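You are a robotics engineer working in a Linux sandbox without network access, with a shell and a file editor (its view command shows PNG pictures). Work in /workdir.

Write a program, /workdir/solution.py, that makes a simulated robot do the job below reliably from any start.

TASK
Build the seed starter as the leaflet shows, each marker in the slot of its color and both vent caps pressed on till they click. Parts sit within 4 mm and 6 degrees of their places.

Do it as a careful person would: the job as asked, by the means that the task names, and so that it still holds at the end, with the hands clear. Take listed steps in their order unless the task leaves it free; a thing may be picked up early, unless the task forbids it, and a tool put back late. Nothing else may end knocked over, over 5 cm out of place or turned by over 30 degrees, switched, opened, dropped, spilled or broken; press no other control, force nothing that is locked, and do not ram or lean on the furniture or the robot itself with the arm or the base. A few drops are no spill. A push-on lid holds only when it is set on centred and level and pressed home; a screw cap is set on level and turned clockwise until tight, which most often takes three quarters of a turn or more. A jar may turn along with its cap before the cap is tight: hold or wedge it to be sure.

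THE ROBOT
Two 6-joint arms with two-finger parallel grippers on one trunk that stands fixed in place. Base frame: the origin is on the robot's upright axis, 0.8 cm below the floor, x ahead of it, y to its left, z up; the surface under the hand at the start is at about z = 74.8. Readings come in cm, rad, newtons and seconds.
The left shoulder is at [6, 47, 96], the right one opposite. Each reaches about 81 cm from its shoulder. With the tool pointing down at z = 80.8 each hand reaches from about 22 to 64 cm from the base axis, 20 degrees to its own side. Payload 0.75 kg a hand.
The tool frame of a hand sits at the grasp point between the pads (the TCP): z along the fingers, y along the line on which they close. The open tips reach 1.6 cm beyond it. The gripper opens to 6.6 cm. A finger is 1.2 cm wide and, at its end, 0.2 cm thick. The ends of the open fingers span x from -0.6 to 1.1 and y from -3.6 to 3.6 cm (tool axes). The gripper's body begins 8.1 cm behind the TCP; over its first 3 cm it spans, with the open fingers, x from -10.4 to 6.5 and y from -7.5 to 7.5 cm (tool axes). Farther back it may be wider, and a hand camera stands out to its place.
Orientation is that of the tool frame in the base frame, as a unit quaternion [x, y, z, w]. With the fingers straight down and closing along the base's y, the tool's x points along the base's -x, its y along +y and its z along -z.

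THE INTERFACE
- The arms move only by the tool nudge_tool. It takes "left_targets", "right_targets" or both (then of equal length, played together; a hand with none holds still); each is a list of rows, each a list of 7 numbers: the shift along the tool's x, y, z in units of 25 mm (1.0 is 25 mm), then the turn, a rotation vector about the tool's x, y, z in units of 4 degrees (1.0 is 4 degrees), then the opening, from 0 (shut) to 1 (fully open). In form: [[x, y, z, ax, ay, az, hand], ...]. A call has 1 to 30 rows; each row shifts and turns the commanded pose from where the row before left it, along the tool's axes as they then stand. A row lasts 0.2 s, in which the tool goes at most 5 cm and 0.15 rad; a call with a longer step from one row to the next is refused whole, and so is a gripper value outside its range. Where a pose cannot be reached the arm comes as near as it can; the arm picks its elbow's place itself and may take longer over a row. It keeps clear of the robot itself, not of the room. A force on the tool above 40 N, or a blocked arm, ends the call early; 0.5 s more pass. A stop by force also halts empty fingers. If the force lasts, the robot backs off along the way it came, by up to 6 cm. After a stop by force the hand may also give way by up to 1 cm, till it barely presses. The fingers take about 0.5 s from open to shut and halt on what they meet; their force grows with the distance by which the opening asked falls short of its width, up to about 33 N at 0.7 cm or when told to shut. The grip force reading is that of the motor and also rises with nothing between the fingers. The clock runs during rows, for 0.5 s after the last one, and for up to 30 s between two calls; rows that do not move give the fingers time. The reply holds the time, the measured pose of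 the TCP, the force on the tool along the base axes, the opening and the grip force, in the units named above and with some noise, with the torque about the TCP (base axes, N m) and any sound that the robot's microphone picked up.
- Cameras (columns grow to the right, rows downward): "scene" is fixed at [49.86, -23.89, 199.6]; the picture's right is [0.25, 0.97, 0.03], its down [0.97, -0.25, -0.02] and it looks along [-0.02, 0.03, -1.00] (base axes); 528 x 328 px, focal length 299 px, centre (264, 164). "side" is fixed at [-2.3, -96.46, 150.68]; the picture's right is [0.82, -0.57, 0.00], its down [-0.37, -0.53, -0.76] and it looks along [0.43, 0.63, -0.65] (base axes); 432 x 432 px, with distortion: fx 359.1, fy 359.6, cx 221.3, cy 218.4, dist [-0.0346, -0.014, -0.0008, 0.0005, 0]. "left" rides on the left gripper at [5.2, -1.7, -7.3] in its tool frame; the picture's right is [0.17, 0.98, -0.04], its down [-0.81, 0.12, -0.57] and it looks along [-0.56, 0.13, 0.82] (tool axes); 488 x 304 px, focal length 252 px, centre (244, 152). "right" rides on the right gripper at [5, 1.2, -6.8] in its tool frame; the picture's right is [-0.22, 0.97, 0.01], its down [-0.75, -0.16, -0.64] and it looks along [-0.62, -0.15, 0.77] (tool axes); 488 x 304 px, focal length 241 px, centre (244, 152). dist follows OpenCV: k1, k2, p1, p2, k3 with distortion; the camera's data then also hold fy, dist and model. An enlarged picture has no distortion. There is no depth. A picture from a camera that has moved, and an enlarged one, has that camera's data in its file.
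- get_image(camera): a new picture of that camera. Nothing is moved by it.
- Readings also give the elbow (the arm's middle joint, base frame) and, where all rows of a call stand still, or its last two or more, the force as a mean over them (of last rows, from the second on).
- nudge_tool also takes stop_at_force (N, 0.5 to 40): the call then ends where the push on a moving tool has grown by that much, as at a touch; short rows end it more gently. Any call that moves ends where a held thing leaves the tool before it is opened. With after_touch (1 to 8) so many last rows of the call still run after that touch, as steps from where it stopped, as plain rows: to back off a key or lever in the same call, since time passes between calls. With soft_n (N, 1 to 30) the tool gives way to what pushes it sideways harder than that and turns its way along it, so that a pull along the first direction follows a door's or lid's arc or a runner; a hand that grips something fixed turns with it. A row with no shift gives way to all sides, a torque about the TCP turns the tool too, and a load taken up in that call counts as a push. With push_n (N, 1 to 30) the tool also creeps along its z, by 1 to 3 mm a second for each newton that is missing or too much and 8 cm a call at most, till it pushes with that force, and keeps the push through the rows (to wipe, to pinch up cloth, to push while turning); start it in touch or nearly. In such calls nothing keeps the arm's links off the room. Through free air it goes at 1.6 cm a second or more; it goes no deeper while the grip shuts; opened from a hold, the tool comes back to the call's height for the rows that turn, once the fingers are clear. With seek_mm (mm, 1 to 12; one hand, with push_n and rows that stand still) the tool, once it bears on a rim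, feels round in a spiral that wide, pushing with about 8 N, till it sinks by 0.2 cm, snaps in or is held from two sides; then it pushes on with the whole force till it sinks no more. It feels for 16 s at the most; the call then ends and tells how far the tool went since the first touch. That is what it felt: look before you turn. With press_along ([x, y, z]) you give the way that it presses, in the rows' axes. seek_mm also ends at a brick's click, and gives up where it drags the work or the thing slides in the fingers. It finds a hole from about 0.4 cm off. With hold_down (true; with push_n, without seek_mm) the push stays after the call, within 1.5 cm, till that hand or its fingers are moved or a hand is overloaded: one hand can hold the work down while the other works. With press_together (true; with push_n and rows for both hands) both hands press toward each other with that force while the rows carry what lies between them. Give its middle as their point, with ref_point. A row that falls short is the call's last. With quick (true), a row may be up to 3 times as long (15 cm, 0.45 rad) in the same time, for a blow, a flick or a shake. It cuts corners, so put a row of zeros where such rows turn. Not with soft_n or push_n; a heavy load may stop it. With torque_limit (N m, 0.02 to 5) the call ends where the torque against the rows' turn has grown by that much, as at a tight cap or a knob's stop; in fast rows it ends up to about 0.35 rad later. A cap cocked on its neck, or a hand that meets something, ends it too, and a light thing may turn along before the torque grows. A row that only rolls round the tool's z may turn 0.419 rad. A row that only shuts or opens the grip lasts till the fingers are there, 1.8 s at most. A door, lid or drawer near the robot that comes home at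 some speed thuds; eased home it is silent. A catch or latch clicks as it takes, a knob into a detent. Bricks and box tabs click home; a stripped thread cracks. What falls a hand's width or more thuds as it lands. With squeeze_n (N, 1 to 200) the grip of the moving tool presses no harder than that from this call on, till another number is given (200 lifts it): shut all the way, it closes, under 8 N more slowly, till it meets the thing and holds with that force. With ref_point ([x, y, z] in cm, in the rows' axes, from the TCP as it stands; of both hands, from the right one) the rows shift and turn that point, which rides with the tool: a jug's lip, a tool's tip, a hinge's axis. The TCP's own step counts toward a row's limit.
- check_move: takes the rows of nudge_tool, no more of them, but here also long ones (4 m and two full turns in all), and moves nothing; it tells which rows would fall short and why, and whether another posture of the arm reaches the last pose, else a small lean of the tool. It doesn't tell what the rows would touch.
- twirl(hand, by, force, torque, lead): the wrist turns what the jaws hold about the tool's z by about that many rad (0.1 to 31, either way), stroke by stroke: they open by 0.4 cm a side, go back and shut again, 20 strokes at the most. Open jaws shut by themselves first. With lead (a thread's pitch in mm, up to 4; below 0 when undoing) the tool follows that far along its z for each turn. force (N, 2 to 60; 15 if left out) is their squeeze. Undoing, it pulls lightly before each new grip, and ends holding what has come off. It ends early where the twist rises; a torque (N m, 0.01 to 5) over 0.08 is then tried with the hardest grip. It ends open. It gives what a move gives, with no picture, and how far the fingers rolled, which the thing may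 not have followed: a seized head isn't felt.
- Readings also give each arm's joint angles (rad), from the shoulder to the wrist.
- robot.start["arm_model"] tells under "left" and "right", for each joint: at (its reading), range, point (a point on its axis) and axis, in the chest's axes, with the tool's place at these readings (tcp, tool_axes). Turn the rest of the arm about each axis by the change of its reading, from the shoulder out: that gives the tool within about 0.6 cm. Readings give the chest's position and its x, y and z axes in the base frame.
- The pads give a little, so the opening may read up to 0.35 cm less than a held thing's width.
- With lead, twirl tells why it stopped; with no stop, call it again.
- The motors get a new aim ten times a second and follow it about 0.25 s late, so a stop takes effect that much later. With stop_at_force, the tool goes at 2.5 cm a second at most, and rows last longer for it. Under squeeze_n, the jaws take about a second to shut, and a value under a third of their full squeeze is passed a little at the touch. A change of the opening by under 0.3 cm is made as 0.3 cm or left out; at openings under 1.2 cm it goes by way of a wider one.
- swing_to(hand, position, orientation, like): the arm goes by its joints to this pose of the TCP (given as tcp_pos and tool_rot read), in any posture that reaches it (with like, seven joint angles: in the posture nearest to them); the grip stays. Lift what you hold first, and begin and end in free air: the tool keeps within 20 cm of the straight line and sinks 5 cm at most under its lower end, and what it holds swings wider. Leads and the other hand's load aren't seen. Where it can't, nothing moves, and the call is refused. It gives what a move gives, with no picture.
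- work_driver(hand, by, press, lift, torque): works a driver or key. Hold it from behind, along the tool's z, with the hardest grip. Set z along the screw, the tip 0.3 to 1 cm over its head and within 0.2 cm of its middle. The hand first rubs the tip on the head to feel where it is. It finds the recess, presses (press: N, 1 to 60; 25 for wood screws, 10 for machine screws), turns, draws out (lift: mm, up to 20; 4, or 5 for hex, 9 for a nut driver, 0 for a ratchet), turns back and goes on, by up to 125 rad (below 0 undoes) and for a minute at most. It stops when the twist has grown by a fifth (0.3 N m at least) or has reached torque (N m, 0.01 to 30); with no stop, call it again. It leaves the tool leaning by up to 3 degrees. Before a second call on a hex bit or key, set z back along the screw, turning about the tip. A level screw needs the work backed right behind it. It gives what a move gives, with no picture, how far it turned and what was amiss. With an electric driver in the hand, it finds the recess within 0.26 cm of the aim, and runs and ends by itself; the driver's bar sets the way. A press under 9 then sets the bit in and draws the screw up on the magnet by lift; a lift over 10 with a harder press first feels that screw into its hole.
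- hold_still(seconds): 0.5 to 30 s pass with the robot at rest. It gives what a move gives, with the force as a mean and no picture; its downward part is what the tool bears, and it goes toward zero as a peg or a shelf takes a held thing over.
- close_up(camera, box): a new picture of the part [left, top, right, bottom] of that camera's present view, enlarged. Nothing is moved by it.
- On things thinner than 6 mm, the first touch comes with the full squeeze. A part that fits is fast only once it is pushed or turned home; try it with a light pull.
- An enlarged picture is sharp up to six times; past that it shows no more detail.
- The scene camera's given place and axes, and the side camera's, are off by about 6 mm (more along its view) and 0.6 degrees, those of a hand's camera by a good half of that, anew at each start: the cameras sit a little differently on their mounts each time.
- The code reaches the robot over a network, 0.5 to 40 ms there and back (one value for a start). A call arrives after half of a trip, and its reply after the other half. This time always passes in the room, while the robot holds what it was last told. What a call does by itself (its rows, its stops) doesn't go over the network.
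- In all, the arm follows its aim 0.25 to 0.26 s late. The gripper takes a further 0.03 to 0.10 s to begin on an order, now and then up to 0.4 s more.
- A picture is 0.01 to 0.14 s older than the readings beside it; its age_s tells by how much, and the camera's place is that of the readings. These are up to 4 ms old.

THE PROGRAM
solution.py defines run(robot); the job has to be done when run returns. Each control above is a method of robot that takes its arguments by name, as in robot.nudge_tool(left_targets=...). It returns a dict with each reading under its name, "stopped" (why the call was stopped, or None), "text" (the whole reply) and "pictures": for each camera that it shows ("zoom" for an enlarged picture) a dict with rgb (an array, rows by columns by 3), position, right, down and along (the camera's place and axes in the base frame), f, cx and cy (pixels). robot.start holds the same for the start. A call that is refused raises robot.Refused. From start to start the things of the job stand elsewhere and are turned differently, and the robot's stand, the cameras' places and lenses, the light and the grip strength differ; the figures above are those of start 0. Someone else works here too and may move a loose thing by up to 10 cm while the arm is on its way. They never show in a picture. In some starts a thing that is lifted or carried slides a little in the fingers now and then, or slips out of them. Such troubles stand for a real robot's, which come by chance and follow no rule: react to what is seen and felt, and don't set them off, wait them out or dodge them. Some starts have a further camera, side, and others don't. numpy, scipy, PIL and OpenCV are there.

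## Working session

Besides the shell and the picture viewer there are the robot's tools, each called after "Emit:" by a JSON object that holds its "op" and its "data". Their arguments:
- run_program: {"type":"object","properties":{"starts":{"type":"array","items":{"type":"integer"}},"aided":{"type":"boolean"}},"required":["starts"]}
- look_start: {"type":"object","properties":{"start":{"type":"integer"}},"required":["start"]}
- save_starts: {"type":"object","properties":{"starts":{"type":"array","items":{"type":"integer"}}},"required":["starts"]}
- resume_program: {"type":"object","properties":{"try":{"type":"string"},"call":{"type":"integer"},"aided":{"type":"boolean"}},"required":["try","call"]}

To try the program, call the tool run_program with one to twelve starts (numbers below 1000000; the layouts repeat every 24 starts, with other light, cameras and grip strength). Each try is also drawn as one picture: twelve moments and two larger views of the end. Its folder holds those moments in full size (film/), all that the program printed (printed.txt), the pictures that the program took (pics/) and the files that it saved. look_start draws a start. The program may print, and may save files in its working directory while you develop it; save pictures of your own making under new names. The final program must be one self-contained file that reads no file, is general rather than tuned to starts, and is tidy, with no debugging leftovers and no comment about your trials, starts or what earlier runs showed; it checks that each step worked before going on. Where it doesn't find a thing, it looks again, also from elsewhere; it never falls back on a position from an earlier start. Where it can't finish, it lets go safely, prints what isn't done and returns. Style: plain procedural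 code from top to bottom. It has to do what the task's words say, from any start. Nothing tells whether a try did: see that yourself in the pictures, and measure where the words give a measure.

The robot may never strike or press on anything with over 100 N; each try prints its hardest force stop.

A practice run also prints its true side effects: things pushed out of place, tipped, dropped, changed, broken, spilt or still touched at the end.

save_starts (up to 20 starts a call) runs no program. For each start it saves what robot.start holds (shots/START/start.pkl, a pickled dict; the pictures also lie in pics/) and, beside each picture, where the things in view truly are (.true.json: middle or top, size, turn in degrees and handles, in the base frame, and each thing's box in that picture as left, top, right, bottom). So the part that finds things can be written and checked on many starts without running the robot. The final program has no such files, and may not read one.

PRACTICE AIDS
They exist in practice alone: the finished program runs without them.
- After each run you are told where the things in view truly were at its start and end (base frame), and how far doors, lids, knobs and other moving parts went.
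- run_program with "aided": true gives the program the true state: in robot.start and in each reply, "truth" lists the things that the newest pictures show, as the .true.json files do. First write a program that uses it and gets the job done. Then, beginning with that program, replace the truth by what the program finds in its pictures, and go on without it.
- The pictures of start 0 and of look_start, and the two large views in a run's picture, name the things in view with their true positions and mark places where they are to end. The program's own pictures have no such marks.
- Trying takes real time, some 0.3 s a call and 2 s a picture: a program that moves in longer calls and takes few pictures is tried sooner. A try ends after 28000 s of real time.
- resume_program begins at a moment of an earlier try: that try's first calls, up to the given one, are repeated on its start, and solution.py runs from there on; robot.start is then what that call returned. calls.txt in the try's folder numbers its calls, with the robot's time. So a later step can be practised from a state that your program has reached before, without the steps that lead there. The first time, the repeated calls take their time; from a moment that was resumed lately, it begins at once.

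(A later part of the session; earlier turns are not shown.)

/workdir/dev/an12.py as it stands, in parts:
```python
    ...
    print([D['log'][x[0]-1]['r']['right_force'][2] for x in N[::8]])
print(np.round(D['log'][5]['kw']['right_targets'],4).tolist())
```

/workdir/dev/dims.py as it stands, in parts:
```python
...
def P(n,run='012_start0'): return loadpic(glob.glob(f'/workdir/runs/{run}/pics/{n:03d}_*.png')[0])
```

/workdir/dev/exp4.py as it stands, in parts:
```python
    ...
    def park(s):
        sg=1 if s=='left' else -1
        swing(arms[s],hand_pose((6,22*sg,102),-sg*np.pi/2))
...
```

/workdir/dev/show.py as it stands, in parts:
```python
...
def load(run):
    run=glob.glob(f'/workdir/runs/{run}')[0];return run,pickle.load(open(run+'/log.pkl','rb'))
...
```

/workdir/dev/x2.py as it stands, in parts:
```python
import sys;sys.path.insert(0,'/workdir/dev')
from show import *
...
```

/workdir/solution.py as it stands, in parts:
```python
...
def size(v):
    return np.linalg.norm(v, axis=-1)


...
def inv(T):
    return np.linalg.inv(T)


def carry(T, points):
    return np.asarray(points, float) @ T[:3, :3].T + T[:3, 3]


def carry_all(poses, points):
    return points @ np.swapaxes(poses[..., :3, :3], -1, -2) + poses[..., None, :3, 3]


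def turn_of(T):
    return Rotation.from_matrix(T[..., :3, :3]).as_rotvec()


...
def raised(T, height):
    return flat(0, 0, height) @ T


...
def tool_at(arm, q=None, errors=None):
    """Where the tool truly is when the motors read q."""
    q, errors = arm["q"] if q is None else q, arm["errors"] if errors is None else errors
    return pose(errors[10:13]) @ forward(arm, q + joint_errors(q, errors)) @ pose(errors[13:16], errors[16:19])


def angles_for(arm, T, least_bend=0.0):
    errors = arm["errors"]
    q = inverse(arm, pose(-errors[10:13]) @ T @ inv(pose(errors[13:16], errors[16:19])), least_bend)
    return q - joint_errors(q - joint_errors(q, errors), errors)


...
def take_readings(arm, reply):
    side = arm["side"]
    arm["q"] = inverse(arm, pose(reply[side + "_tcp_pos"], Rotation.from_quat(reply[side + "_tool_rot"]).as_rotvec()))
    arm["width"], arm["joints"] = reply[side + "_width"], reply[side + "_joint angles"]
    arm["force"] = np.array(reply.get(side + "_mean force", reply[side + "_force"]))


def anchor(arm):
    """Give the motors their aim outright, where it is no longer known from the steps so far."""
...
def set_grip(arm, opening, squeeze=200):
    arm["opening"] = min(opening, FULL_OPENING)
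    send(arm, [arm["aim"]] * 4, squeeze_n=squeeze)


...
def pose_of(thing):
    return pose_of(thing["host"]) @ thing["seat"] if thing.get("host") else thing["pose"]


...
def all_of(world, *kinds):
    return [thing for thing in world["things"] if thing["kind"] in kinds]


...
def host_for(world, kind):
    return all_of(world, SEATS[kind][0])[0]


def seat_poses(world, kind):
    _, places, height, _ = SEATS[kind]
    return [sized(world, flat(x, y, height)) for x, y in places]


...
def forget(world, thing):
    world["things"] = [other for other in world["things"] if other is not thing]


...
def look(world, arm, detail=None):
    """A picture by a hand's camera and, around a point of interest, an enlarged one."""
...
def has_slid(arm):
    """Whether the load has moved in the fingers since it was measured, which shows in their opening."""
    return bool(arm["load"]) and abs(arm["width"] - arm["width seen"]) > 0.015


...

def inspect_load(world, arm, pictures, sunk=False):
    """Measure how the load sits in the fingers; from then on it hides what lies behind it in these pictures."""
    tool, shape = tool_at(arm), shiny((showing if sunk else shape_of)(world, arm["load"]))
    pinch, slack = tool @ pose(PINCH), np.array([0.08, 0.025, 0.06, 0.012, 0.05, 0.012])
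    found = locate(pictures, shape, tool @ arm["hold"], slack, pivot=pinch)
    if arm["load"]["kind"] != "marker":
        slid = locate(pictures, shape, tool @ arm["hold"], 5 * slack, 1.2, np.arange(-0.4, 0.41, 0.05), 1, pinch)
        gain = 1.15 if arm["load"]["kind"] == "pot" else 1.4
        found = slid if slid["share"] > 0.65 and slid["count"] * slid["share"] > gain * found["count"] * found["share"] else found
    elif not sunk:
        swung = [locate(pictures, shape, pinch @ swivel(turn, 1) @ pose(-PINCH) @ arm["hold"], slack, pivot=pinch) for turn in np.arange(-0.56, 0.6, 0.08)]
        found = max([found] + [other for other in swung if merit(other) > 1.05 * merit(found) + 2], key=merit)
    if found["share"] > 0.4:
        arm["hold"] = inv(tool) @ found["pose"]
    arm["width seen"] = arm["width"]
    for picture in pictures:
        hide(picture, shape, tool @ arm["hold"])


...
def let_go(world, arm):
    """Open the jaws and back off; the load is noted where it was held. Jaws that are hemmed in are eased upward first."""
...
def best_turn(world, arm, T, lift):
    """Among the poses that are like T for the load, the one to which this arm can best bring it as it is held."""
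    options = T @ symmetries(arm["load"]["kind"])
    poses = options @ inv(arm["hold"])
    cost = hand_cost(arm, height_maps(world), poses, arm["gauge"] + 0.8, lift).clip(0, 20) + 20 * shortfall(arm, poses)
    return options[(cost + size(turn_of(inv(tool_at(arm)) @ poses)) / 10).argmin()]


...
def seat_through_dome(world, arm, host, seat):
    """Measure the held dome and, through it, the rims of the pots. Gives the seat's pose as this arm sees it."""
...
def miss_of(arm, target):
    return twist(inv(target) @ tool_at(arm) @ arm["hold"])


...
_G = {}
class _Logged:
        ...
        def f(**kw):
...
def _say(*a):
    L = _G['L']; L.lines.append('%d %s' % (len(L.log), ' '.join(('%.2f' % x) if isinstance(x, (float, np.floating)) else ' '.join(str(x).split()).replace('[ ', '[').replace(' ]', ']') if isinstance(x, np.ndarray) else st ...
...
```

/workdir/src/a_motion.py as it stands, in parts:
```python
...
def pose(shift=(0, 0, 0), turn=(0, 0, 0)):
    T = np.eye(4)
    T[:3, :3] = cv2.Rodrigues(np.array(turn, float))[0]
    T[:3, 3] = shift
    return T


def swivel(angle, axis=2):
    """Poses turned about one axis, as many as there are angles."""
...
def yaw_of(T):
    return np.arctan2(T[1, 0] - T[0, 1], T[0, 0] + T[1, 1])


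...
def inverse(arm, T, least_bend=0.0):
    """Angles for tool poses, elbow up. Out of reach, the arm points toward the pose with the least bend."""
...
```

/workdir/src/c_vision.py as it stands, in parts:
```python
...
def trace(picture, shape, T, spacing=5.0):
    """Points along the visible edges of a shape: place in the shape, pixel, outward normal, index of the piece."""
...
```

```bash
cd /workdir && cat > mkh <<'E'
#!/bin/bash
# mkh RUN PICKCALL CALL: resume with the dome in hand
cd /workdir; f=dev/h_$1_$3.txt
[ -f $f ] || python3 - "$@" > $f <<'P'
import sys;sys.path.insert(0,'/workdir/dev')
from show import *
run,L=load(sys.argv[1].replace('_','_start'));p,n=map(int,sys.argv[2:4])
w=pickle.loads([w for k,w in L['worlds'] if k==p][-1]);c=L['log'][n-1];i=int('right_targets' in c['kw']);arm=w['arms'][i]
F=[f for f in L['fits'] if f['who']=='inspect_load' and f['at']<=n][-2];take_readings(arm,[c for c in L['log'][:F['at']] if 'aim' in c][-1]['r'])
print('_H=%r'%((i,c['aim'].tolist(),(inv(tool_at(arm))@F['r']['pose']).tolist()),))
P
./mk $1 $2; cat $f >> solution.py; cat >> solution.py <<'P'
def build(world):
    arm = world['arms'][_H[0]]; dome = all_of(world, 'dome')[0]; forget(world, dome); host = host_for(world, 'dome')
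    arm.update(load=dome, aim=np.array(_H[1]), hold=np.array(_H[2]), gauge=arm['width'], opening=0.0, parked=False, sounds=[]); arm['width seen'] = arm['width']
    seat = inv(pose_of(host)) @ best_turn(world, arm, pose_of(host) @ seat_poses(world, 'dome')[0], 2)
    _x(world, arm, host, seat)
def finish(world): return []
def _tilts(world, arm):
    S = ['-'] * 6
    for x in arm['robot'].get_image(camera=arm['side']).get('truth') or []:
        if x['name'].endswith('marker'): S[['tomato', 'squash', 'basil', 'carrot', 'radish', 'aster'].index(x['name'].split()[0])] = str(min(int(x['tilt']), 9))
    return '<%s>' % ''.join(S)
def _last():
    S = ['-'] * 6
    for x in [c for c in _G['L'].log if c.get('r', {}).get('truth')][-1]['r']['truth']:
        if x['name'].endswith('marker'): S[['tomato', 'squash', 'basil', 'carrot', 'radish', 'aster'].index(x['name'].split()[0])] = str(min(int(x['tilt']), 9))
    S = '<%s>' % ''.join(S); new = S != _G.get('S'); _G['S'] = S
    return S * new
P
cat dev/x3.py >> solution.py; echo "$4" >> solution.py
E
chmod +x mkh; cat > dev/x3.py <<'E'
_LOW, _SEED, _SQ = 0.2, 0, 0
def _x(world, arm, host, seat):
    arm['aim'] = arm['aim'] + np.random.default_rng(_SEED).normal(0, 0.002, 6); o = []
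    for step in range(50):
        target = seat_through_dome(world, arm, host, seat); miss = miss_of(arm, target); gap = miss[2]; edge = abs(miss[3:5]) @ [8.5, 12]
        if gap < 3: o.append('%d:%d,%d,%d' % tuple(100 * miss[[2, 0, 1, 5]] * [1, 1, 1, 12]) + _last())
        off = size(miss[[0, 1, 5]] * [1, 1, 10])
        if gap - edge < _LOW and (gap < 0.55 or off < 0.08): break
        if _SQ and gap + edge < 0.55 and not _G.get('light'): _G['light'] = 1; set_grip(arm, 0, _SQ)
        tool = tool_at(arm); sink = 0.5 if gap > 2.4 else 0.25 if gap > 1.3 else 0.13
        if gap > 0.65 and off > 0.08 + 0.2 * max(0, gap - 1): sink = 0.5 * (gap > 2.4)
        change = angles_for(arm, raised(tool, -sink)) - angles_for(arm, tool)
        if gap > 2.4: change += 0.6 * (angles_for(arm, raised(target, gap) @ inv(arm['hold'])) - arm['q'])
        elif off > 0.06 and (gap > 1.0 or not sink):
            point = arm['hold'][:3, 3]; turned = tool_at(arm, arm["q"] + 1e-3 * np.eye(6)[3:])
            slopes = np.c_[(carry_all(turned, point[None])[:, 0] - carry(tool, point))[:, :2], 12 * turn_of(turned @ inv(tool))[:, 2]] / 1e-3
            change[3:] -= 0.5 * np.linalg.lstsq(slopes.T, np.r_[target[:2, :2] @ miss[:2], 12 * miss[5]], rcond=0.1)[0]
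        if gap < 3: o[-1] += '*' * (not sink)
        arm['aim'] = arm['aim'] + change; anchor(arm)
    set_grip(arm, arm["gauge"] + 1.2); a = _tilts(world, arm); inspect_load(world, arm, look(world, arm)); m2 = miss_of(arm, target)
    let_go(world, arm)
    _say('XX', *o, 'tilt', (100 * miss[3:5] * [8.5, 12]).round(), 'D', a, (100 * m2[:3]).round(), _tilts(world, arm))
E
./mkh 071_124 1052 1070
```

```text
(no output)
```

Emit:
{"op": "resume_program", "data": {"try": "071_start124", "call": 1070, "aided": true}}

```text
start 124: the program ran to its end; ended at 1711 s after 52 calls; force stops 0; side effects: none; picture: runs/075_start124/film.png
truly, at the start (base frame, cm): water reservoir middle [57.5, 1.1, 76.4], turned 16.0 degrees; deck leg middle [51.9, -28.4, 77.5], turned -155.0 degrees; deck leg middle [38.4, -20.6, 77.5], turned -106.0 degrees; deck leg middle [36.9, 5.2, 77.5], turned -89.0 degrees; deck leg middle [55.6, -32.1, 77.5], turned -20.0 degrees; pot deck middle [56.6, 48.1, 76.2], turned -179.0 degrees; sown pot middle [27.8, 49.6, 78.0], turned 53.0 degrees; tomato marker middle [43.9, -23.2, 78.5], turned -73.0 degrees; sown pot middle [32.5, 15.5, 78.0], turned 167.0 degrees; squash marker middle [40.3, -11.2, 78.5], turned -73.0 degrees; sown pot middle [40.1, 34.4, 78.0], turned -162.0 degrees; basil marker middle [42.7, -19.2, 78.5], turned -73.0 degrees; sown pot middle [31.7, 34.1, 78.0], turned -58.0 degrees; carrot marker middle [41.5, -15.2, 78.5], turned -73.0 degrees; sown pot middle [52.3, 19.9, 78.0], turned -97.0 degrees; radish marker middle [46.3, -31.2, 78.5], turned -73.0 degrees
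truly, at the end (base frame, cm): water reservoir middle [46.0, 5.3, 76.4], turned 59.0 degrees; deck leg middle [43.6, -5.7, 77.9], turned -148.0 degrees; deck leg middle [37.4, -2.1, 77.9], turned -111.0 degrees; deck leg middle [48.5, 16.4, 77.9], turned -4.0 degrees; deck leg middle [54.6, 12.8, 77.9], turned 85.0 degrees; pot deck middle [46.0, 5.4, 80.6], turned 59.0 degrees; sown pot middle [46.4, 13.0, 78.4], turned 49.0 degrees; tomato marker middle [36.2, 3.4, 82.6], turned -121.0 degrees; sown pot middle [49.1, 3.5, 78.4], turned 179.0 degrees; squash marker middle [39.8, 9.2, 82.6], turned -121.0 degrees; sown pot middle [43.0, 7.2, 78.4], turned -166.0 degrees; basil marker middle [43.3, 15.0, 82.6], turned 59.0 degrees; sown pot middle [39.3, 1.4, 78.4], turned -93.0 degrees; carrot marker middle [48.5, -4.1, 82.6], turned -121.0 degrees; sown pot middle [45.6, -2.3, 78.4], turned -147.0 degrees; radish marker middle [52.2, 1.6, 82.6], turned -121.0 degrees
Not done: 1 x dome not built in
```

```bash
cd /workdir; cat > xx <<'E'
#!/bin/bash
for n in "$@"; do grep -h "XX\|TEXT\|Error\|REFUSED" /workdir/runs/${n}_start*/trace.txt | cut -d' ' -f3- | cut -c1-900; done
E
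chmod +x xx; ./xx 075
```

```text
265:-4,-4,0<32320-> 211:-2,2,-1 194:-2,2,-1 174:-2,0,-2 143:-4,-4,-3 113:0,5,-3 109:-1,3,-3 95:-2,2,-3 81:-2,2,-3 70:-3,0,-3 59:-4,0,-4 41:-5,-2,-4 27:-5,-4,-4 10:-1,1,-4<72720-> tilt [-2. 1.] D <62620-> [-1. 0. 8.] <62620->
```

```bash
cd /workdir && ./mkh 071_124 1052 1070 "_LOW,_SEED=0.3,1"
```

```text
(no output)
```

Emit:
{"op": "resume_program", "data": {"try": "071_start124", "call": 1070, "aided": true}}

```text
start 124: the program ran to its end; ended at 1719 s after 70 calls; force stops 0; side effects: none; picture: runs/076_start124/film.png
truly, at the start (base frame, cm): water reservoir middle [57.5, 1.1, 76.4], turned 16.0 degrees; deck leg middle [51.9, -28.4, 77.5], turned -155.0 degrees; deck leg middle [38.4, -20.6, 77.5], turned -106.0 degrees; deck leg middle [36.9, 5.2, 77.5], turned -89.0 degrees; deck leg middle [55.6, -32.1, 77.5], turned -20.0 degrees; pot deck middle [56.6, 48.1, 76.2], turned -179.0 degrees; sown pot middle [27.8, 49.6, 78.0], turned 53.0 degrees; tomato marker middle [43.9, -23.2, 78.5], turned -73.0 degrees; sown pot middle [32.5, 15.5, 78.0], turned 167.0 degrees; squash marker middle [40.3, -11.2, 78.5], turned -73.0 degrees; sown pot middle [40.1, 34.4, 78.0], turned -162.0 degrees; basil marker middle [42.7, -19.2, 78.5], turned -73.0 degrees; sown pot middle [31.7, 34.1, 78.0], turned -58.0 degrees; carrot marker middle [41.5, -15.2, 78.5], turned -73.0 degrees; sown pot middle [52.3, 19.9, 78.0], turned -97.0 degrees; radish marker middle [46.3, -31.2, 78.5], turned -73.0 degrees
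truly, at the end (base frame, cm): water reservoir middle [46.0, 5.3, 76.4], turned 59.0 degrees; deck leg middle [43.6, -5.7, 77.9], turned -147.0 degrees; deck leg middle [37.4, -2.1, 77.9], turned -111.0 degrees; deck leg middle [48.5, 16.4, 77.9], turned -3.0 degrees; deck leg middle [54.6, 12.8, 77.9], turned 86.0 degrees; pot deck middle [46.0, 5.4, 80.6], turned 59.0 degrees; sown pot middle [46.4, 13.0, 78.4], turned 49.0 degrees; tomato marker middle [36.2, 3.4, 82.6], turned -121.0 degrees; sown pot middle [49.1, 3.5, 78.4], turned 179.0 degrees; squash marker middle [39.8, 9.2, 82.6], turned -121.0 degrees; sown pot middle [43.0, 7.2, 78.4], turned -166.0 degrees; basil marker middle [43.2, 15.0, 82.6], turned 59.0 degrees; sown pot middle [39.3, 1.4, 78.4], turned -93.0 degrees; carrot marker middle [48.5, -4.1, 82.6], turned -121.0 degrees; sown pot middle [45.6, -2.3, 78.4], turned -147.0 degrees; radish marker middle [52.1, 1.6, 82.6], turned -121.0 degrees
Not done: 1 x dome not built in
```

```bash
cd /workdir && ./mkh 071_124 1052 1070 "_LOW,_SEED=0.3,2"
```

```text
(no output)
```

Emit:
{"op": "resume_program", "data": {"try": "071_start124", "call": 1070, "aided": true}}

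```text
start 124: the program ran to its end; ended at 1710 s after 52 calls; force stops 0; side effects: none; picture: runs/077_start124/film.png
truly, at the start (base frame, cm): water reservoir middle [57.5, 1.1, 76.4], turned 16.0 degrees; deck leg middle [51.9, -28.4, 77.5], turned -155.0 degrees; deck leg middle [38.4, -20.6, 77.5], turned -106.0 degrees; deck leg middle [36.9, 5.2, 77.5], turned -89.0 degrees; deck leg middle [55.6, -32.1, 77.5], turned -20.0 degrees; pot deck middle [56.6, 48.1, 76.2], turned -179.0 degrees; sown pot middle [27.8, 49.6, 78.0], turned 53.0 degrees; tomato marker middle [43.9, -23.2, 78.5], turned -73.0 degrees; sown pot middle [32.5, 15.5, 78.0], turned 167.0 degrees; squash marker middle [40.3, -11.2, 78.5], turned -73.0 degrees; sown pot middle [40.1, 34.4, 78.0], turned -162.0 degrees; basil marker middle [42.7, -19.2, 78.5], turned -73.0 degrees; sown pot middle [31.7, 34.1, 78.0], turned -58.0 degrees; carrot marker middle [41.5, -15.2, 78.5], turned -73.0 degrees; sown pot middle [52.3, 19.9, 78.0], turned -97.0 degrees; radish marker middle [46.3, -31.2, 78.5], turned -73.0 degrees
truly, at the end (base frame, cm): water reservoir middle [46.0, 5.3, 76.4], turned 59.0 degrees; deck leg middle [43.6, -5.7, 77.9], turned -148.0 degrees; deck leg middle [37.4, -2.1, 77.9], turned -111.0 degrees; deck leg middle [48.5, 16.4, 77.9], turned -3.0 degrees; deck leg middle [54.6, 12.8, 77.9], turned 85.0 degrees; pot deck middle [46.0, 5.4, 80.6], turned 59.0 degrees; sown pot middle [46.4, 13.0, 78.4], turned 49.0 degrees; tomato marker middle [36.2, 3.4, 82.6], turned -121.0 degrees; sown pot middle [49.1, 3.5, 78.4], turned 179.0 degrees; squash marker middle [39.8, 9.2, 82.6], turned -121.0 degrees; sown pot middle [43.0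, 7.2, 78.4], turned -166.0 degrees; basil marker middle [43.3, 15.0, 82.6], turned 59.0 degrees; sown pot middle [39.3, 1.4, 78.4], turned -93.0 degrees; carrot marker middle [48.5, -4.1, 82.6], turned -121.0 degrees; sown pot middle [45.6, -2.3, 78.4], turned -147.0 degrees; radish marker middle [52.1, 1.6, 82.6], turned -121.0 degrees
Not done: 1 x dome not built in
```

```bash
cd /workdir && ./mkh 071_124 1052 1070 "_LOW,_SEED,_SQ=0.1,3,4"
```

```text
(no output)
```

Emit:
{"op": "resume_program", "data": {"try": "071_start124", "call": 1070, "aided": true}}

```text
start 124: the program ran to its end; ended at 1713 s after 57 calls; force stops 0; side effects: none; picture: runs/078_start124/film.png
truly, at the start (base frame, cm): water reservoir middle [57.5, 1.1, 76.4], turned 16.0 degrees; deck leg middle [51.9, -28.4, 77.5], turned -155.0 degrees; deck leg middle [38.4, -20.6, 77.5], turned -106.0 degrees; deck leg middle [36.9, 5.2, 77.5], turned -89.0 degrees; deck leg middle [55.6, -32.1, 77.5], turned -20.0 degrees; pot deck middle [56.6, 48.1, 76.2], turned -179.0 degrees; sown pot middle [27.8, 49.6, 78.0], turned 53.0 degrees; tomato marker middle [43.9, -23.2, 78.5], turned -73.0 degrees; sown pot middle [32.5, 15.5, 78.0], turned 167.0 degrees; squash marker middle [40.3, -11.2, 78.5], turned -73.0 degrees; sown pot middle [40.1, 34.4, 78.0], turned -162.0 degrees; basil marker middle [42.7, -19.2, 78.5], turned -73.0 degrees; sown pot middle [31.7, 34.1, 78.0], turned -58.0 degrees; carrot marker middle [41.5, -15.2, 78.5], turned -73.0 degrees; sown pot middle [52.3, 19.9, 78.0], turned -97.0 degrees; radish marker middle [46.3, -31.2, 78.5], turned -73.0 degrees
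truly, at the end (base frame, cm): water reservoir middle [46.0, 5.3, 76.4], turned 59.0 degrees; deck leg middle [43.6, -5.7, 77.9], turned -148.0 degrees; deck leg middle [37.4, -2.1, 77.9], turned -111.0 degrees; deck leg middle [48.5, 16.4, 77.9], turned -3.0 degrees; deck leg middle [54.6, 12.8, 77.9], turned 85.0 degrees; pot deck middle [46.0, 5.3, 80.6], turned 59.0 degrees; sown pot middle [46.4, 13.0, 78.4], turned 49.0 degrees; tomato marker middle [36.2, 3.4, 82.6], turned -121.0 degrees; sown pot middle [49.1, 3.5, 78.4], turned 179.0 degrees; squash marker middle [39.8, 9.1, 82.6], turned -121.0 degrees; sown pot middle [43.0, 7.2, 78.4], turned -166.0 degrees; basil marker middle [43.3, 14.9, 82.6], turned 59.0 degrees; sown pot middle [39.3, 1.4, 78.4], turned -93.0 degrees; carrot marker middle [48.5, -4.1, 82.6], turned -121.0 degrees; sown pot middle [45.6, -2.3, 78.4], turned -147.0 degrees; radish marker middle [52.1, 1.6, 82.6], turned -121.0 degrees
Not done: 1 x dome not built in
```

```bash
cd /workdir; ./xx 076 077 078
```

```text
256:5,-9,4<-2320-> 206:6,-1,2 186:6,-2,3 163:7,1,4 134:5,-4,3 92:-3,13,5* 84:-5,6,4* 84:-5,7,4* 84:-5,6,4* 86:-7,0,-6* 85:-7,0,-5* 76:-7,-1,-5* 75:26,2,-4* 73:19,10,-2* 76:-3,0,-2 76:-4,1,-2 72:-5,-14,-2* 68:-5,-11,-1* 59:6,-2,1 59:7,-1,2 56:5,-7,2 42:4,-11,2 21:6,-2,1 tilt [-3. 1.] D <-2620-> [11. -3. 7.] <-26206>
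275:2,0,-3<-2320-> 231:0,-4,-5 203:14,0,5 161:0,5,5 147:0,-1,4 127:-3,-6,4 115:-3,-6,4 94:1,2,3 91:1,3,2 80:0,-2,2 64:0,-3,2 51:-1,-3,2 38:-1,-4,3 26:-2,-4,2 tilt [-4. 2.] D <-2620-> [-0. -4. 10.] <-26206>
294:4,-5,2<-2320-> 246:-9,-6,2 196:-6,7,1 169:-8,1,0 148:-8,1,0 126:-8,2,0 115:0,0,-1 105:8,2,-1 80:8,4,-1* 80:7,1,0 77:6,-2,0 61:6,-6,0 45:5,-3,0 27:11,-3,2 24:9,-6,1 14:5,-6,2 tilt [-1. -6.] D <-2320-> [5. -8. 10.] <-23206>
```

```bash
cd /workdir && cat > dev/x4.py <<'E'
import sys,glob,numpy as np
from collections import defaultdict
C=defaultdict(list);B=[]
for r in sys.argv[1:]:
  for f in glob.glob('runs/%s_start*/trace.txt'%r):
    st={};res={}
    for l in open(f):
        w=l.split()
        if len(w)<3:continue
        if w[1]=='STRAIGHT':c=w[2]
        elif w[1]=='lean' and len(w)==3 and w[2][-1].isdigit():st[c]=float(w[2])
        elif w[1]=='PICK' and w[2]=='cap':st={}
        elif w[1:3]==['lean','veil'] and w[3] in st and len(w)>4:
            res[w[3]]=np.argmax(np.array(w[4:],int))%5 in(0,4)
            if len(res)==6:
                for c in res:C[c].append(res[c]);B.append((abs(st[c]),res[c],sum(res.values())-res[c]))
                res={}
print({c:(sum(v),len(v)) for c,v in C.items()});B=np.array(B)
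for a,b in zip([0,.4,.8,1.4,2,2.3,2.6,3,3.4],[.4,.8,1.4,2,2.3,2.6,3,3.4,9]):
    m=(B[:,0]>=a)&(B[:,0]<b);k=m&(B[:,2]<=2);print(a,'n',m.sum(),'fell',int(B[m,1].sum()),'| mild n',k.sum(),'fell',int(B[k,1].sum()))
E
python3 dev/x4.py 061 062 069 070 071; awk '$1>=900 && $1<=1052' runs/071_start124/trace.txt | grep "STRAIGHT\|lean  " | awk '{printf "%s ", $3}'; python3 - <<'E'
import sys;sys.path.insert(0,'/workdir/dev')
from show import *
for r in ('075','078'):
    run,L=load(r+'_start124');print();last=None
    for c in L['log']:
        t=c.get('r',{}).get('truth')
        if t:
            s=(len(t),[(x['name'][:3],x['tilt']) for x in t if x['name'][:3] in('tom','ast')])
            if s!=last:print(s,end='');last=s
E
```

```text
{'lime': (33, 51), 'blue': (29, 51), 'yellow': (34, 51), 'pink': (30, 51), 'red': (28, 51), 'orange': (35, 51)}
0 n 29 fell 12 | mild n 13 fell 1
0.4 n 35 fell 12 | mild n 21 fell 2
0.8 n 16 fell 10 | mild n 7 fell 4
1.4 n 65 fell 38 | mild n 24 fell 8
2 n 63 fell 38 | mild n 18 fell 6
2.3 n 41 fell 33 | mild n 15 fell 8
2.6 n 43 fell 33 | mild n 12 fell 4
3 n 8 fell 8 | mild n 3 fell 3
3.4 n 6 fell 5 | mild n 1 fell 0
orange -5.70 -5.30 1.70 1.70 1.90 pink -5.50 -5.60 5.40 5.50 -1.40 red -5.80 -5.50 1.70 1.60 2.70 blue yellow -5.70 -5.70 1.90 1.80 1.90 lime 6.10 5.90 -2.70 orange 1.90 pink -0.20 red 2.70 blue yellow 1.80 lime -2.60 
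(16, [('tom', 3)])(16, [('tom', 7)])(16, [('tom', 6)])
(16, [('ast', 6)])(16, [])(16, [('ast', 6)])(16, [('tom', 4)])
```

```bash
cd /workdir && sed -i "s/get_image(camera=arm\['side'\]).get('truth')/get_image(camera='scene').get('truth')/" mkh && python3 - <<'E'
s=open('/workdir/dev/x3.py').read()
s=s.replace("    let_go(world, arm)\n","    let_go(world, arm); park(world, arm)\n").replace("a = _tilts(world, arm); ","")
s=s.replace("'D', a,","'D',").replace("if gap < 3:","if gap < 1.3:")
s=s.replace("        if gap - edge < _LOW and","        _G['n'] = _G.get('n', 0) + (gap < 0.3)\n        if _G['n'] > 4 or gap - edge < _LOW and")
s=s.replace("0.25 if gap > 1.3 else 0.13","0.25 if gap > 1.3 else 0.13 if gap > .4 else 0.09")
s=s.replace("_LOW, _SEED, _SQ = 0.2, 0, 0","_LOW, _SEED, _SQ = -0.1, None, 4")
open('/workdir/dev/x3.py','w').write(s)
E
./mkh 071_124 1052 1070 ""
```

```text
(no output)
```

Emit:
{"op": "resume_program", "data": {"try": "071_start124", "call": 1070, "aided": true}}

```text
start 124: the program ran to its end; ended at 1719 s after 68 calls; force stops 0; side effects: none; picture: runs/079_start124/film.png
truly, at the start (base frame, cm): water reservoir middle [57.5, 1.1, 76.4], turned 16.0 degrees; deck leg middle [51.9, -28.4, 77.5], turned -155.0 degrees; deck leg middle [38.4, -20.6, 77.5], turned -106.0 degrees; deck leg middle [36.9, 5.2, 77.5], turned -89.0 degrees; deck leg middle [55.6, -32.1, 77.5], turned -20.0 degrees; pot deck middle [56.6, 48.1, 76.2], turned -179.0 degrees; sown pot middle [27.8, 49.6, 78.0], turned 53.0 degrees; tomato marker middle [43.9, -23.2, 78.5], turned -73.0 degrees; sown pot middle [32.5, 15.5, 78.0], turned 167.0 degrees; squash marker middle [40.3, -11.2, 78.5], turned -73.0 degrees; sown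 pot middle [40.1, 34.4, 78.0], turned -162.0 degrees; basil marker middle [42.7, -19.2, 78.5], turned -73.0 degrees; sown pot middle [31.7, 34.1, 78.0], turned -58.0 degrees; carrot marker middle [41.5, -15.2, 78.5], turned -73.0 degrees; sown pot middle [52.3, 19.9, 78.0], turned -97.0 degrees; radish marker middle [46.3, -31.2, 78.5], turned -73.0 degrees
truly, at the end (base frame, cm): water reservoir middle [46.0, 5.3, 76.4], turned 59.0 degrees; deck leg middle [43.6, -5.7, 77.9], turned -148.0 degrees; deck leg middle [37.4, -2.0, 77.9], turned -111.0 degrees; deck leg middle [48.5, 16.4, 77.9], turned -4.0 degrees; deck leg middle [54.6, 12.7, 77.9], turned 86.0 degrees; pot deck middle [46.0, 5.3, 80.6], turned 59.0 degrees; sown pot middle [46.4, 12.9, 78.4], turned 50.0 degrees; tomato marker middle [36.2, 3.4, 82.6], turned -121.0 degrees; sown pot middle [49.1, 3.5, 78.4], turned 179.0 degrees; squash marker middle [40.1, 9.0, 82.6], turned -121.0 degrees; sown pot middle [43.0, 7.2, 78.4], turned -166.0 degrees; basil marker middle [43.2, 15.0, 82.6], turned 59.0 degrees; sown pot middle [39.4, 1.4, 78.4], turned -94.0 degrees; carrot marker middle [48.8, -4.3, 82.6], turned -121.0 degrees; sown pot middle [45.6, -2.3, 78.4], turned -146.0 degrees; radish marker middle [51.9, 1.7, 82.6], turned -121.0 degrees
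Not done: 1 x dome not built in
```

Emit:
{"op": "resume_program", "data": {"try": "071_start124", "call": 1070, "aided": true}}

```text
start 124: the program ran to its end; ended at 1738 s after 106 calls; force stops 0; side effects: none; picture: runs/080_start124/film.png
truly, at the start (base frame, cm): water reservoir middle [57.5, 1.1, 76.4], turned 16.0 degrees; deck leg middle [51.9, -28.4, 77.5], turned -155.0 degrees; deck leg middle [38.4, -20.6, 77.5], turned -106.0 degrees; deck leg middle [36.9, 5.2, 77.5], turned -89.0 degrees; deck leg middle [55.6, -32.1, 77.5], turned -20.0 degrees; pot deck middle [56.6, 48.1, 76.2], turned -179.0 degrees; sown pot middle [27.8, 49.6, 78.0], turned 53.0 degrees; tomato marker middle [43.9, -23.2, 78.5], turned -73.0 degrees; sown pot middle [32.5, 15.5, 78.0], turned 167.0 degrees; squash marker middle [40.3, -11.2, 78.5], turned -73.0 degrees; sown pot middle [40.1, 34.4, 78.0], turned -162.0 degrees; basil marker middle [42.7, -19.2, 78.5], turned -73.0 degrees; sown pot middle [31.7, 34.1, 78.0], turned -58.0 degrees; carrot marker middle [41.5, -15.2, 78.5], turned -73.0 degrees; sown pot middle [52.3, 19.9, 78.0], turned -97.0 degrees; radish marker middle [46.3, -31.2, 78.5], turned -73.0 degrees
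truly, at the end (base frame, cm): water reservoir middle [46.0, 5.3, 76.4], turned 59.0 degrees; deck leg middle [43.6, -5.7, 77.9], turned -147.0 degrees; deck leg middle [37.4, -2.1, 77.9], turned -111.0 degrees; deck leg middle [48.4, 16.4, 77.9], turned -3.0 degrees; deck leg middle [54.6, 12.8, 77.9], turned 86.0 degrees; pot deck middle [46.0, 5.3, 80.6], turned 59.0 degrees; sown pot middle [46.4, 13.0, 78.4], turned 49.0 degrees; tomato marker middle [36.2, 3.4, 82.6], turned -121.0 degrees; sown pot middle [49.1, 3.5, 78.4], turned 179.0 degrees; squash marker middle [40.1, 9.0, 82.6], turned -121.0 degrees; sown pot middle [43.0, 7.2, 78.4], turned -166.0 degrees; basil marker middle [43.2, 15.0, 82.6], turned 59.0 degrees; sown pot middle [39.3, 1.4, 78.4], turned -93.0 degrees; carrot marker middle [48.5, -4.1, 82.6], turned -121.0 degrees; sown pot middle [45.6, -2.3, 78.4], turned -147.0 degrees; radish marker middle [52.2, 1.6, 82.6], turned -121.0 degrees
Not done: 1 x dome not built in
```

```bash
cd /workdir && ./mkh 071_124 1052 1070 "_LOW=0.25"
```

```text
(no output)
```

Emit:
{"op": "resume_program", "data": {"try": "071_start124", "call": 1070, "aided": true}}

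```text
start 124: the program ran to its end; ended at 1723 s after 77 calls; force stops 0; side effects: none; picture: runs/081_start124/film.png
truly, at the start (base frame, cm): water reservoir middle [57.5, 1.1, 76.4], turned 16.0 degrees; deck leg middle [51.9, -28.4, 77.5], turned -155.0 degrees; deck leg middle [38.4, -20.6, 77.5], turned -106.0 degrees; deck leg middle [36.9, 5.2, 77.5], turned -89.0 degrees; deck leg middle [55.6, -32.1, 77.5], turned -20.0 degrees; pot deck middle [56.6, 48.1, 76.2], turned -179.0 degrees; sown pot middle [27.8, 49.6, 78.0], turned 53.0 degrees; tomato marker middle [43.9, -23.2, 78.5], turned -73.0 degrees; sown pot middle [32.5, 15.5, 78.0], turned 167.0 degrees; squash marker middle [40.3, -11.2, 78.5], turned -73.0 degrees; sown pot middle [40.1, 34.4, 78.0], turned -162.0 degrees; basil marker middle [42.7, -19.2, 78.5], turned -73.0 degrees; sown pot middle [31.7, 34.1, 78.0], turned -58.0 degrees; carrot marker middle [41.5, -15.2, 78.5], turned -73.0 degrees; sown pot middle [52.3, 19.9, 78.0], turned -97.0 degrees; radish marker middle [46.3, -31.2, 78.5], turned -73.0 degrees
truly, at the end (base frame, cm): water reservoir middle [46.0, 5.3, 76.4], turned 59.0 degrees; deck leg middle [43.6, -5.7, 77.9], turned -147.0 degrees; deck leg middle [37.4, -2.1, 77.9], turned -111.0 degrees; deck leg middle [48.5, 16.4, 77.9], turned -3.0 degrees; deck leg middle [54.6, 12.8, 77.9], turned 86.0 degrees; pot deck middle [46.0, 5.4, 80.6], turned 59.0 degrees; sown pot middle [46.4, 13.0, 78.4], turned 49.0 degrees; tomato marker middle [36.2, 3.4, 82.6], turned -121.0 degrees; sown pot middle [49.1, 3.5, 78.4], turned 179.0 degrees; squash marker middle [39.7, 9.2, 82.6], turned -121.0 degrees; sown pot middle [43.0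, 7.2, 78.4], turned -166.0 degrees; basil marker middle [43.1, 15.0, 82.6], turned 59.0 degrees; sown pot middle [39.3, 1.4, 78.4], turned -93.0 degrees; carrot marker middle [48.5, -4.0, 82.6], turned -121.0 degrees; sown pot middle [45.6, -2.3, 78.4], turned -147.0 degrees; radish marker middle [52.1, 1.7, 82.6], turned -121.0 degrees
Not done: 1 x dome not built in
```

```bash
cd /workdir; ./xx 079 080 081; for s in 3 4 5 6 7 8; do awk '/STRAIGHT/{if(c&&!n)printf "%s ",c; c=$3; n=0} /lean  /{n++} END{print ""}' runs/071_start12$s/trace.txt; done; sed -n '/^def cost_table/,/^def free_spots/p;/^def hand_cost/,/^$/p' src/e_plan.py | cut -c1-200
```

```text
124:-2,3,-1<-2320-> 110:-2,4,-1 99:-1,6,-1 78:0,11,0<-2420->* 68:4,6,1<-3838-> 67:4,6,2 64:4,4,1 62:4,4,0 52:5,0,1<-3848-> 50:5,3,0<-3737-> 45:5,5,0<-2737-> 45:5,4,0 45:5,2,0<-2727-> 18:0,-3,5<-8585-> 10:3,-16,7<-7676-> 9:3,-18,7 7:4,-27,11 9:4,-27,10 tilt [-9. -3.] D [12. -21. 0.] <-6666->
129:-3,10,1<-2320-> 129:-3,11,1 98:-1,18,1* 91:5,-8,-1* 91:5,-6,0* 91:6,-8,-1* 91:6,-11,0* 88:-11,-3,0* 86:-11,4,0* 86:-11,0,0* 84:30,12,2* 83:0,11,4* 83:0,11,3* 88:6,-19,0* 88:-8,-12,1* 83:0,12,3<-2520->* 82:0,12,3<-2620->* 82:3,-13,-3<-6620->* 81:4,-12,-3<-6621->* 81:3,-9,-4<-6620->* 81:4,-9,-3* 73:-7,3,-3* 72:-4,6,-1* 72:-4,4,-1 72:-4,6,-1 71:-5,1,-1 72:-6,-4,-2* 63:5,6,0 63:6,6,0 64:4,3,0 48:2,-5,0 38:2,-6,-1 19:12,-3,2 20:12,-5,2 15:11,-8,2 10:11,-9,2 10:10,-11,2<-7620-> tilt [-1. -2.] D [11. -11. 9.] <-6630->
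113:16,-2,7<-2320->* 86:7,12,8* 86:6,12,8* 85:6,9,-1* 74:6,12,-1<-2520->* 79:-3,-15,-2<-2630->* 79:-2,-12,-3* 76:-5,8,-1* 76:-4,4,-2 77:-7,-4,-2* 77:-7,-5,-2* 72:-7,-4,-2<-2730->* 71:-5,4,1 71:-5,4,1 72:-6,0,1<-2630-> 71:-7,-6,1<-2730->* 71:-8,-6,0* 68:-11,-9,1* 65:-14,-9,1* 59:-13,-5,6<-2630-> 29:17,14,5<-3631-> tilt [11. 6.] D [15. 18. 16.] <-6660->
lime blue yellow pink pink red orange lime blue yellow pink red orange lime blue yellow pink red red orange lime blue yellow pink red red orange lime blue yellow pink red red orange lime blue yellow pink red orange lime blue yellow pink red red orange lime blue yellow pink red orange lime blue yellow pink pink red 
blue orange pink red blue blue yellow lime lime blue blue orange pink red blue yellow lime lime blue blue orange pink red blue yellow lime lime blue blue orange pink red blue yellow lime lime blue blue orange pink red blue yellow lime lime blue blue orange pink red blue yellow lime lime blue blue orange pink red blue yellow lime blue blue orange pink red blue yellow lime blue blue orange pink red blue yellow lime 
orange pink blue blue red yellow lime lime orange pink blue red yellow lime orange pink blue blue red yellow lime lime orange pink blue blue red yellow lime lime orange pink blue blue red yellow lime orange pink blue blue red yellow lime lime orange pink blue blue red yellow lime lime orange pink blue blue red yellow lime orange pink blue blue red yellow lime lime orange pink blue blue red yellow lime 
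orange pink red blue yellow lime orange pink red blue yellow lime orange pink red blue blue yellow lime orange pink red blue yellow lime orange pink red blue yellow yellow lime orange pink red blue yellow lime orange pink red blue yellow lime orange pink red blue yellow lime orange pink red blue yellow 
red orange yellow pink lime blue red orange yellow pink lime blue red orange yellow pink lime blue red orange yellow pink lime blue red orange yellow pink lime blue red orange yellow pink lime blue red orange yellow pink lime 
orange red pink yellow blue lime orange red pink yellow blue lime orange red pink yellow blue blue lime orange red pink yellow blue blue lime orange red pink yellow blue blue lime orange red pink yellow blue blue lime orange red pink yellow blue blue lime orange red pink yellow blue blue lime orange red pink yellow blue blue lime orange red pink yellow blue lime orange red pink yellow blue blue 
def hand_cost(arm, maps, poses, opening, lift):
    """Cost of working at these tool poses with the jaws so far open, and of lifting from them."""
    cost = np.maximum.reduce([strain(arm, poses), strain(arm, poses @ HOVER), strain(arm, raised(poses, lift))])
    cost += 8 * poses[..., 2, 1] ** 2
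    able = np.isfinite(cost)
    if able.any():
        fingers, body = finger_points(min(opening, FULL_OPENING)), np.vstack([HAND_BODY, carry(HOVER, HAND_BODY)])
        clear = (headroom(maps[0], poses[able], fingers) > 0.05) & (headroom(maps[2], poses[able], body) > 0.5)
        tight = (headroom(maps[1], poses[able], fingers) < 0.05) * 0.5 + (headroom(maps[2], poses[able], fingers) < 0.05) * 0.15
        cost[able] += np.where(clear, tight, np.inf) + 0.6 * failed_near(arm, poses[able], 4)
    return cost

def cost_table(world, maps, grips, places, slack, lift):
    """Costs by place, arm, grip and pose of that grip."""
    return np.stack([np.stack([hand_cost(arm, maps, np.array(places)[:, None] @ grip["poses"], grip["width"] + slack, lift)
                               + grip["cost"] / 2 for grip in grips], 1) for arm in world["arms"]], 1)


def best_transfer(world, thing, grips, start, end, place):
    """The cheapest arm and grip for taking a thing to a place, given the cost tables of both ends."""
    total = start.min(-1) + end.min(-1)
    a, g = np.unravel_index(total.argmin(), total.shape)
    return {"cost": total[a, g], "thing": thing, "arm": world["arms"][a], "grip": grips[g]["poses"][start[a, g].argmin()],
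            "width": grips[g]["width"], "place": place}


def free_spots(world, thing, maps):
```

```bash
cd /workdir && python3 - <<'E'
import sys;sys.path.insert(0,'/workdir/dev')
from show import *
for r in ('080','077'):
    run,L=load(r+'_start124')
    m=L['start']['arm_model']['left'];a,b,c_=np.array(m['point'])[[1,3,5]];arm=dict(shoulder=a+L['start']['chest position'],links=size([b-a,c_-b,m['tcp']-c_]))
    C=[c for c in L['log'] if c['name']=='swing_to'][:30]
    A=np.array([inverse(arm,pose(c['kw']['position'],Rotation.from_quat(c['kw']['orientation']).as_rotvec())) for c in C])*1e3
    J=np.array([c['r']['left_joint angles'] for c in C])[:,[0,1,3,4,5,6]]*1e3
    Q=np.array([inverse(arm,pose(c['r']['left_tcp_pos'],Rotation.from_quat(c['r']['left_tool_rot']).as_rotvec())) for c in C])*1e3
    for j in ((0,3,4) if r=='080' else (0,1,2,3,4)):
        z=J[8,j]+np.mean(Q[:,j]-J[:,j]);print(j,'aim',*(A[:,j]-z).round().astype(int));print(j,'  J',*(J[:,j]-J[8,j]).round().astype(int))
E
for s in 3 4 5 6 7 8; do awk '/STRAIGHT/{if(c&&!n)printf "%s ",c; c=$3; n=0} $2=="lean"{n++} END{print "|"}' runs/071_start12$s/trace.txt; done
```

```text
0 aim 4 4 4 4 4 4 4 4 4 4 4 4 4 4 4 4 4 4 4 4 4 4 4 4 4 4 4 4 4 4
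0   J 2 2 0 0 0 0 0 0 0 0 0 0 2 0 0 0 0 0 0 0 0 0 0 0 0 0 0 0 0 0
3 aim -3 -3 -5 -3 0 2 -1 -3 -6 -4 -2 -1 1 2 1 -1 -2 -4 -2 0 2 -3 -2 -2 -4 -3 -3 -2 -3 -4
3   J -4 -6 1 1 1 -11 -9 -9 0 0 -2 -2 -2 -7 -7 -7 -7 0 0 0 -11 0 0 -7 0 0 0 -4 -4 -4
4 aim 113 92 70 52 37 23 13 5 -1 -7 -15 -20 -25 -28 -27 -26 -25 -24 -22 -23 -22 -26 -28 -30 -27 -24 -26 -29 -26 -25
4   J 117 99 76 57 40 28 22 17 0 -11 -11 -11 -11 -25 -25 -25 -25 -23 -23 -23 -16 -20 -20 -30 -30 -20 -20 -30 -30 -30
0 aim 4 4 4 4 4 4 4 4 4 4 4 4 4 4 4 4 4 4 4 4
0   J 0 0 -2 -2 -2 -2 0 0 0 -2 -2 -2 -2 -2 -2 -2 0 0 0 0
1 aim -28 -28 -29 -29 -26 -21 -17 -14 -12 -11 -9 -7 -5 -4 -3 -2 -1 0 1 3
1   J -17 -16 -14 -14 -14 -9 -5 0 0 0 2 4 5 5 5 5 7 11 11 12
2 aim -101 -84 -66 -49 -37 -29 -20 -8 -3 2 7 12 14 17 19 22 24 26 29 31
2   J -94 -82 -70 -47 -33 -25 -18 -11 0 14 14 19 21 28 30 31 31 33 35 37
3 aim -4 -1 3 5 7 8 7 8 8 5 6 6 6 6 6 7 7 7 7 7
3   J 10 14 10 9 9 5 5 5 0 5 5 5 5 3 3 3 3 3 3 3
4 aim 105 91 73 53 39 27 13 -2 -8 -16 -24 -31 -33 -35 -39 -42 -46 -49 -53 -56
4   J 106 94 84 59 43 31 21 7 0 -18 -21 -30 -33 -37 -40 -44 -47 -51 -53 -56
pink red red red red pink |
blue blue lime blue blue lime blue blue lime blue blue lime blue blue lime blue blue lime blue blue blue blue blue blue lime |
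blue lime orange pink blue red yellow blue lime blue lime blue blue lime blue lime blue blue lime blue lime |
blue yellow |
|
orange red pink yellow blue lime orange red pink yellow blue lime blue blue blue blue blue blue blue blue |
```

```bash
cd /workdir && python3 - <<'E'
import sys;sys.path.insert(0,'/workdir/dev')
from show import *
for r in range(75,82):
    run,L=load('0%d_start124'%r);F=L['fits']
    T=[f for f in F if f['who']=='seat_through_dome'];D=[f for f in F if f['who']=='inspect_load']
    t=T[-1]['r']['pose'];R=swivel(yaw_of(t))[:3,:3]
    n=lambda P:((R.T@P[:3,2])[:2]*[1200,850]).round()
    print(r,'pots',n(t),'dome held',n(D[10]['r']['pose']),n(D[-4]['r']['pose']),'released',n(D[-2]['r']['pose']),n(D[-1]['r']['pose']),D[-2]['r']['count'],round(D[-2]['r']['share'],2),len(F))
E
python3 dev/show.py 077_start124 $(python3 -c "
import pickle;L=pickle.load(open('/workdir/runs/077_start124/log.pkl','rb'));n=len(L['fits']);print(n-2,n-3)")
```

```text
75 pots [ 1. -1.] dome held [3. 2.] [2. 0.] released [ 8. -2.] [-2. -1.] 75 0.62 65
76 pots [ 2. -2.] dome held [3. 1.] [3. 1.] released [ 0. -0.] [-1. -0.] 83 0.69 92
77 pots [ 1. -1.] dome held [3. 1.] [3. 2.] released [ 4. -3.] [ 0. -2.] 81 0.69 65
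78 pots [ 1. -1.] dome held [0. 2.] [-4. -1.] released [-8. -0.] [-1. -2.] 88 0.72 71
79 pots [ 2. -2.] dome held [1. 2.] [-2.  7.] released [-10.   6.] [ -4. 103.] 80 0.68 89
80 pots [ 2. -3.] dome held [ 3. -2.] [ 0. -2.] released [-4.  0.] [ 1. 93.] 88 0.7 146
81 pots [ 2. -2.] dome held [4. 1.] [  8. -13.] released [ 4. -3.] [-1. -0.] 77 0.65 104Traceback (most recent call last):
  File "/workdir/dev/show.py", line 28, in <module>
    if '_' in a:run,L=load(a.replace('_','_start'));continue
                      ~~~~^^^^^^^^^^^^^^^^^^^^^^^^^
  File "/workdir/dev/show.py", line 4, in load
    run=glob.glob(f'/workdir/runs/{run}')[0];return run,pickle.load(open(run+'/log.pkl','rb'))
        ~~~~~~~~~~~~~~~~~~~~~~~~~~~~~~~~~^^^
IndexError: list index out of range
```

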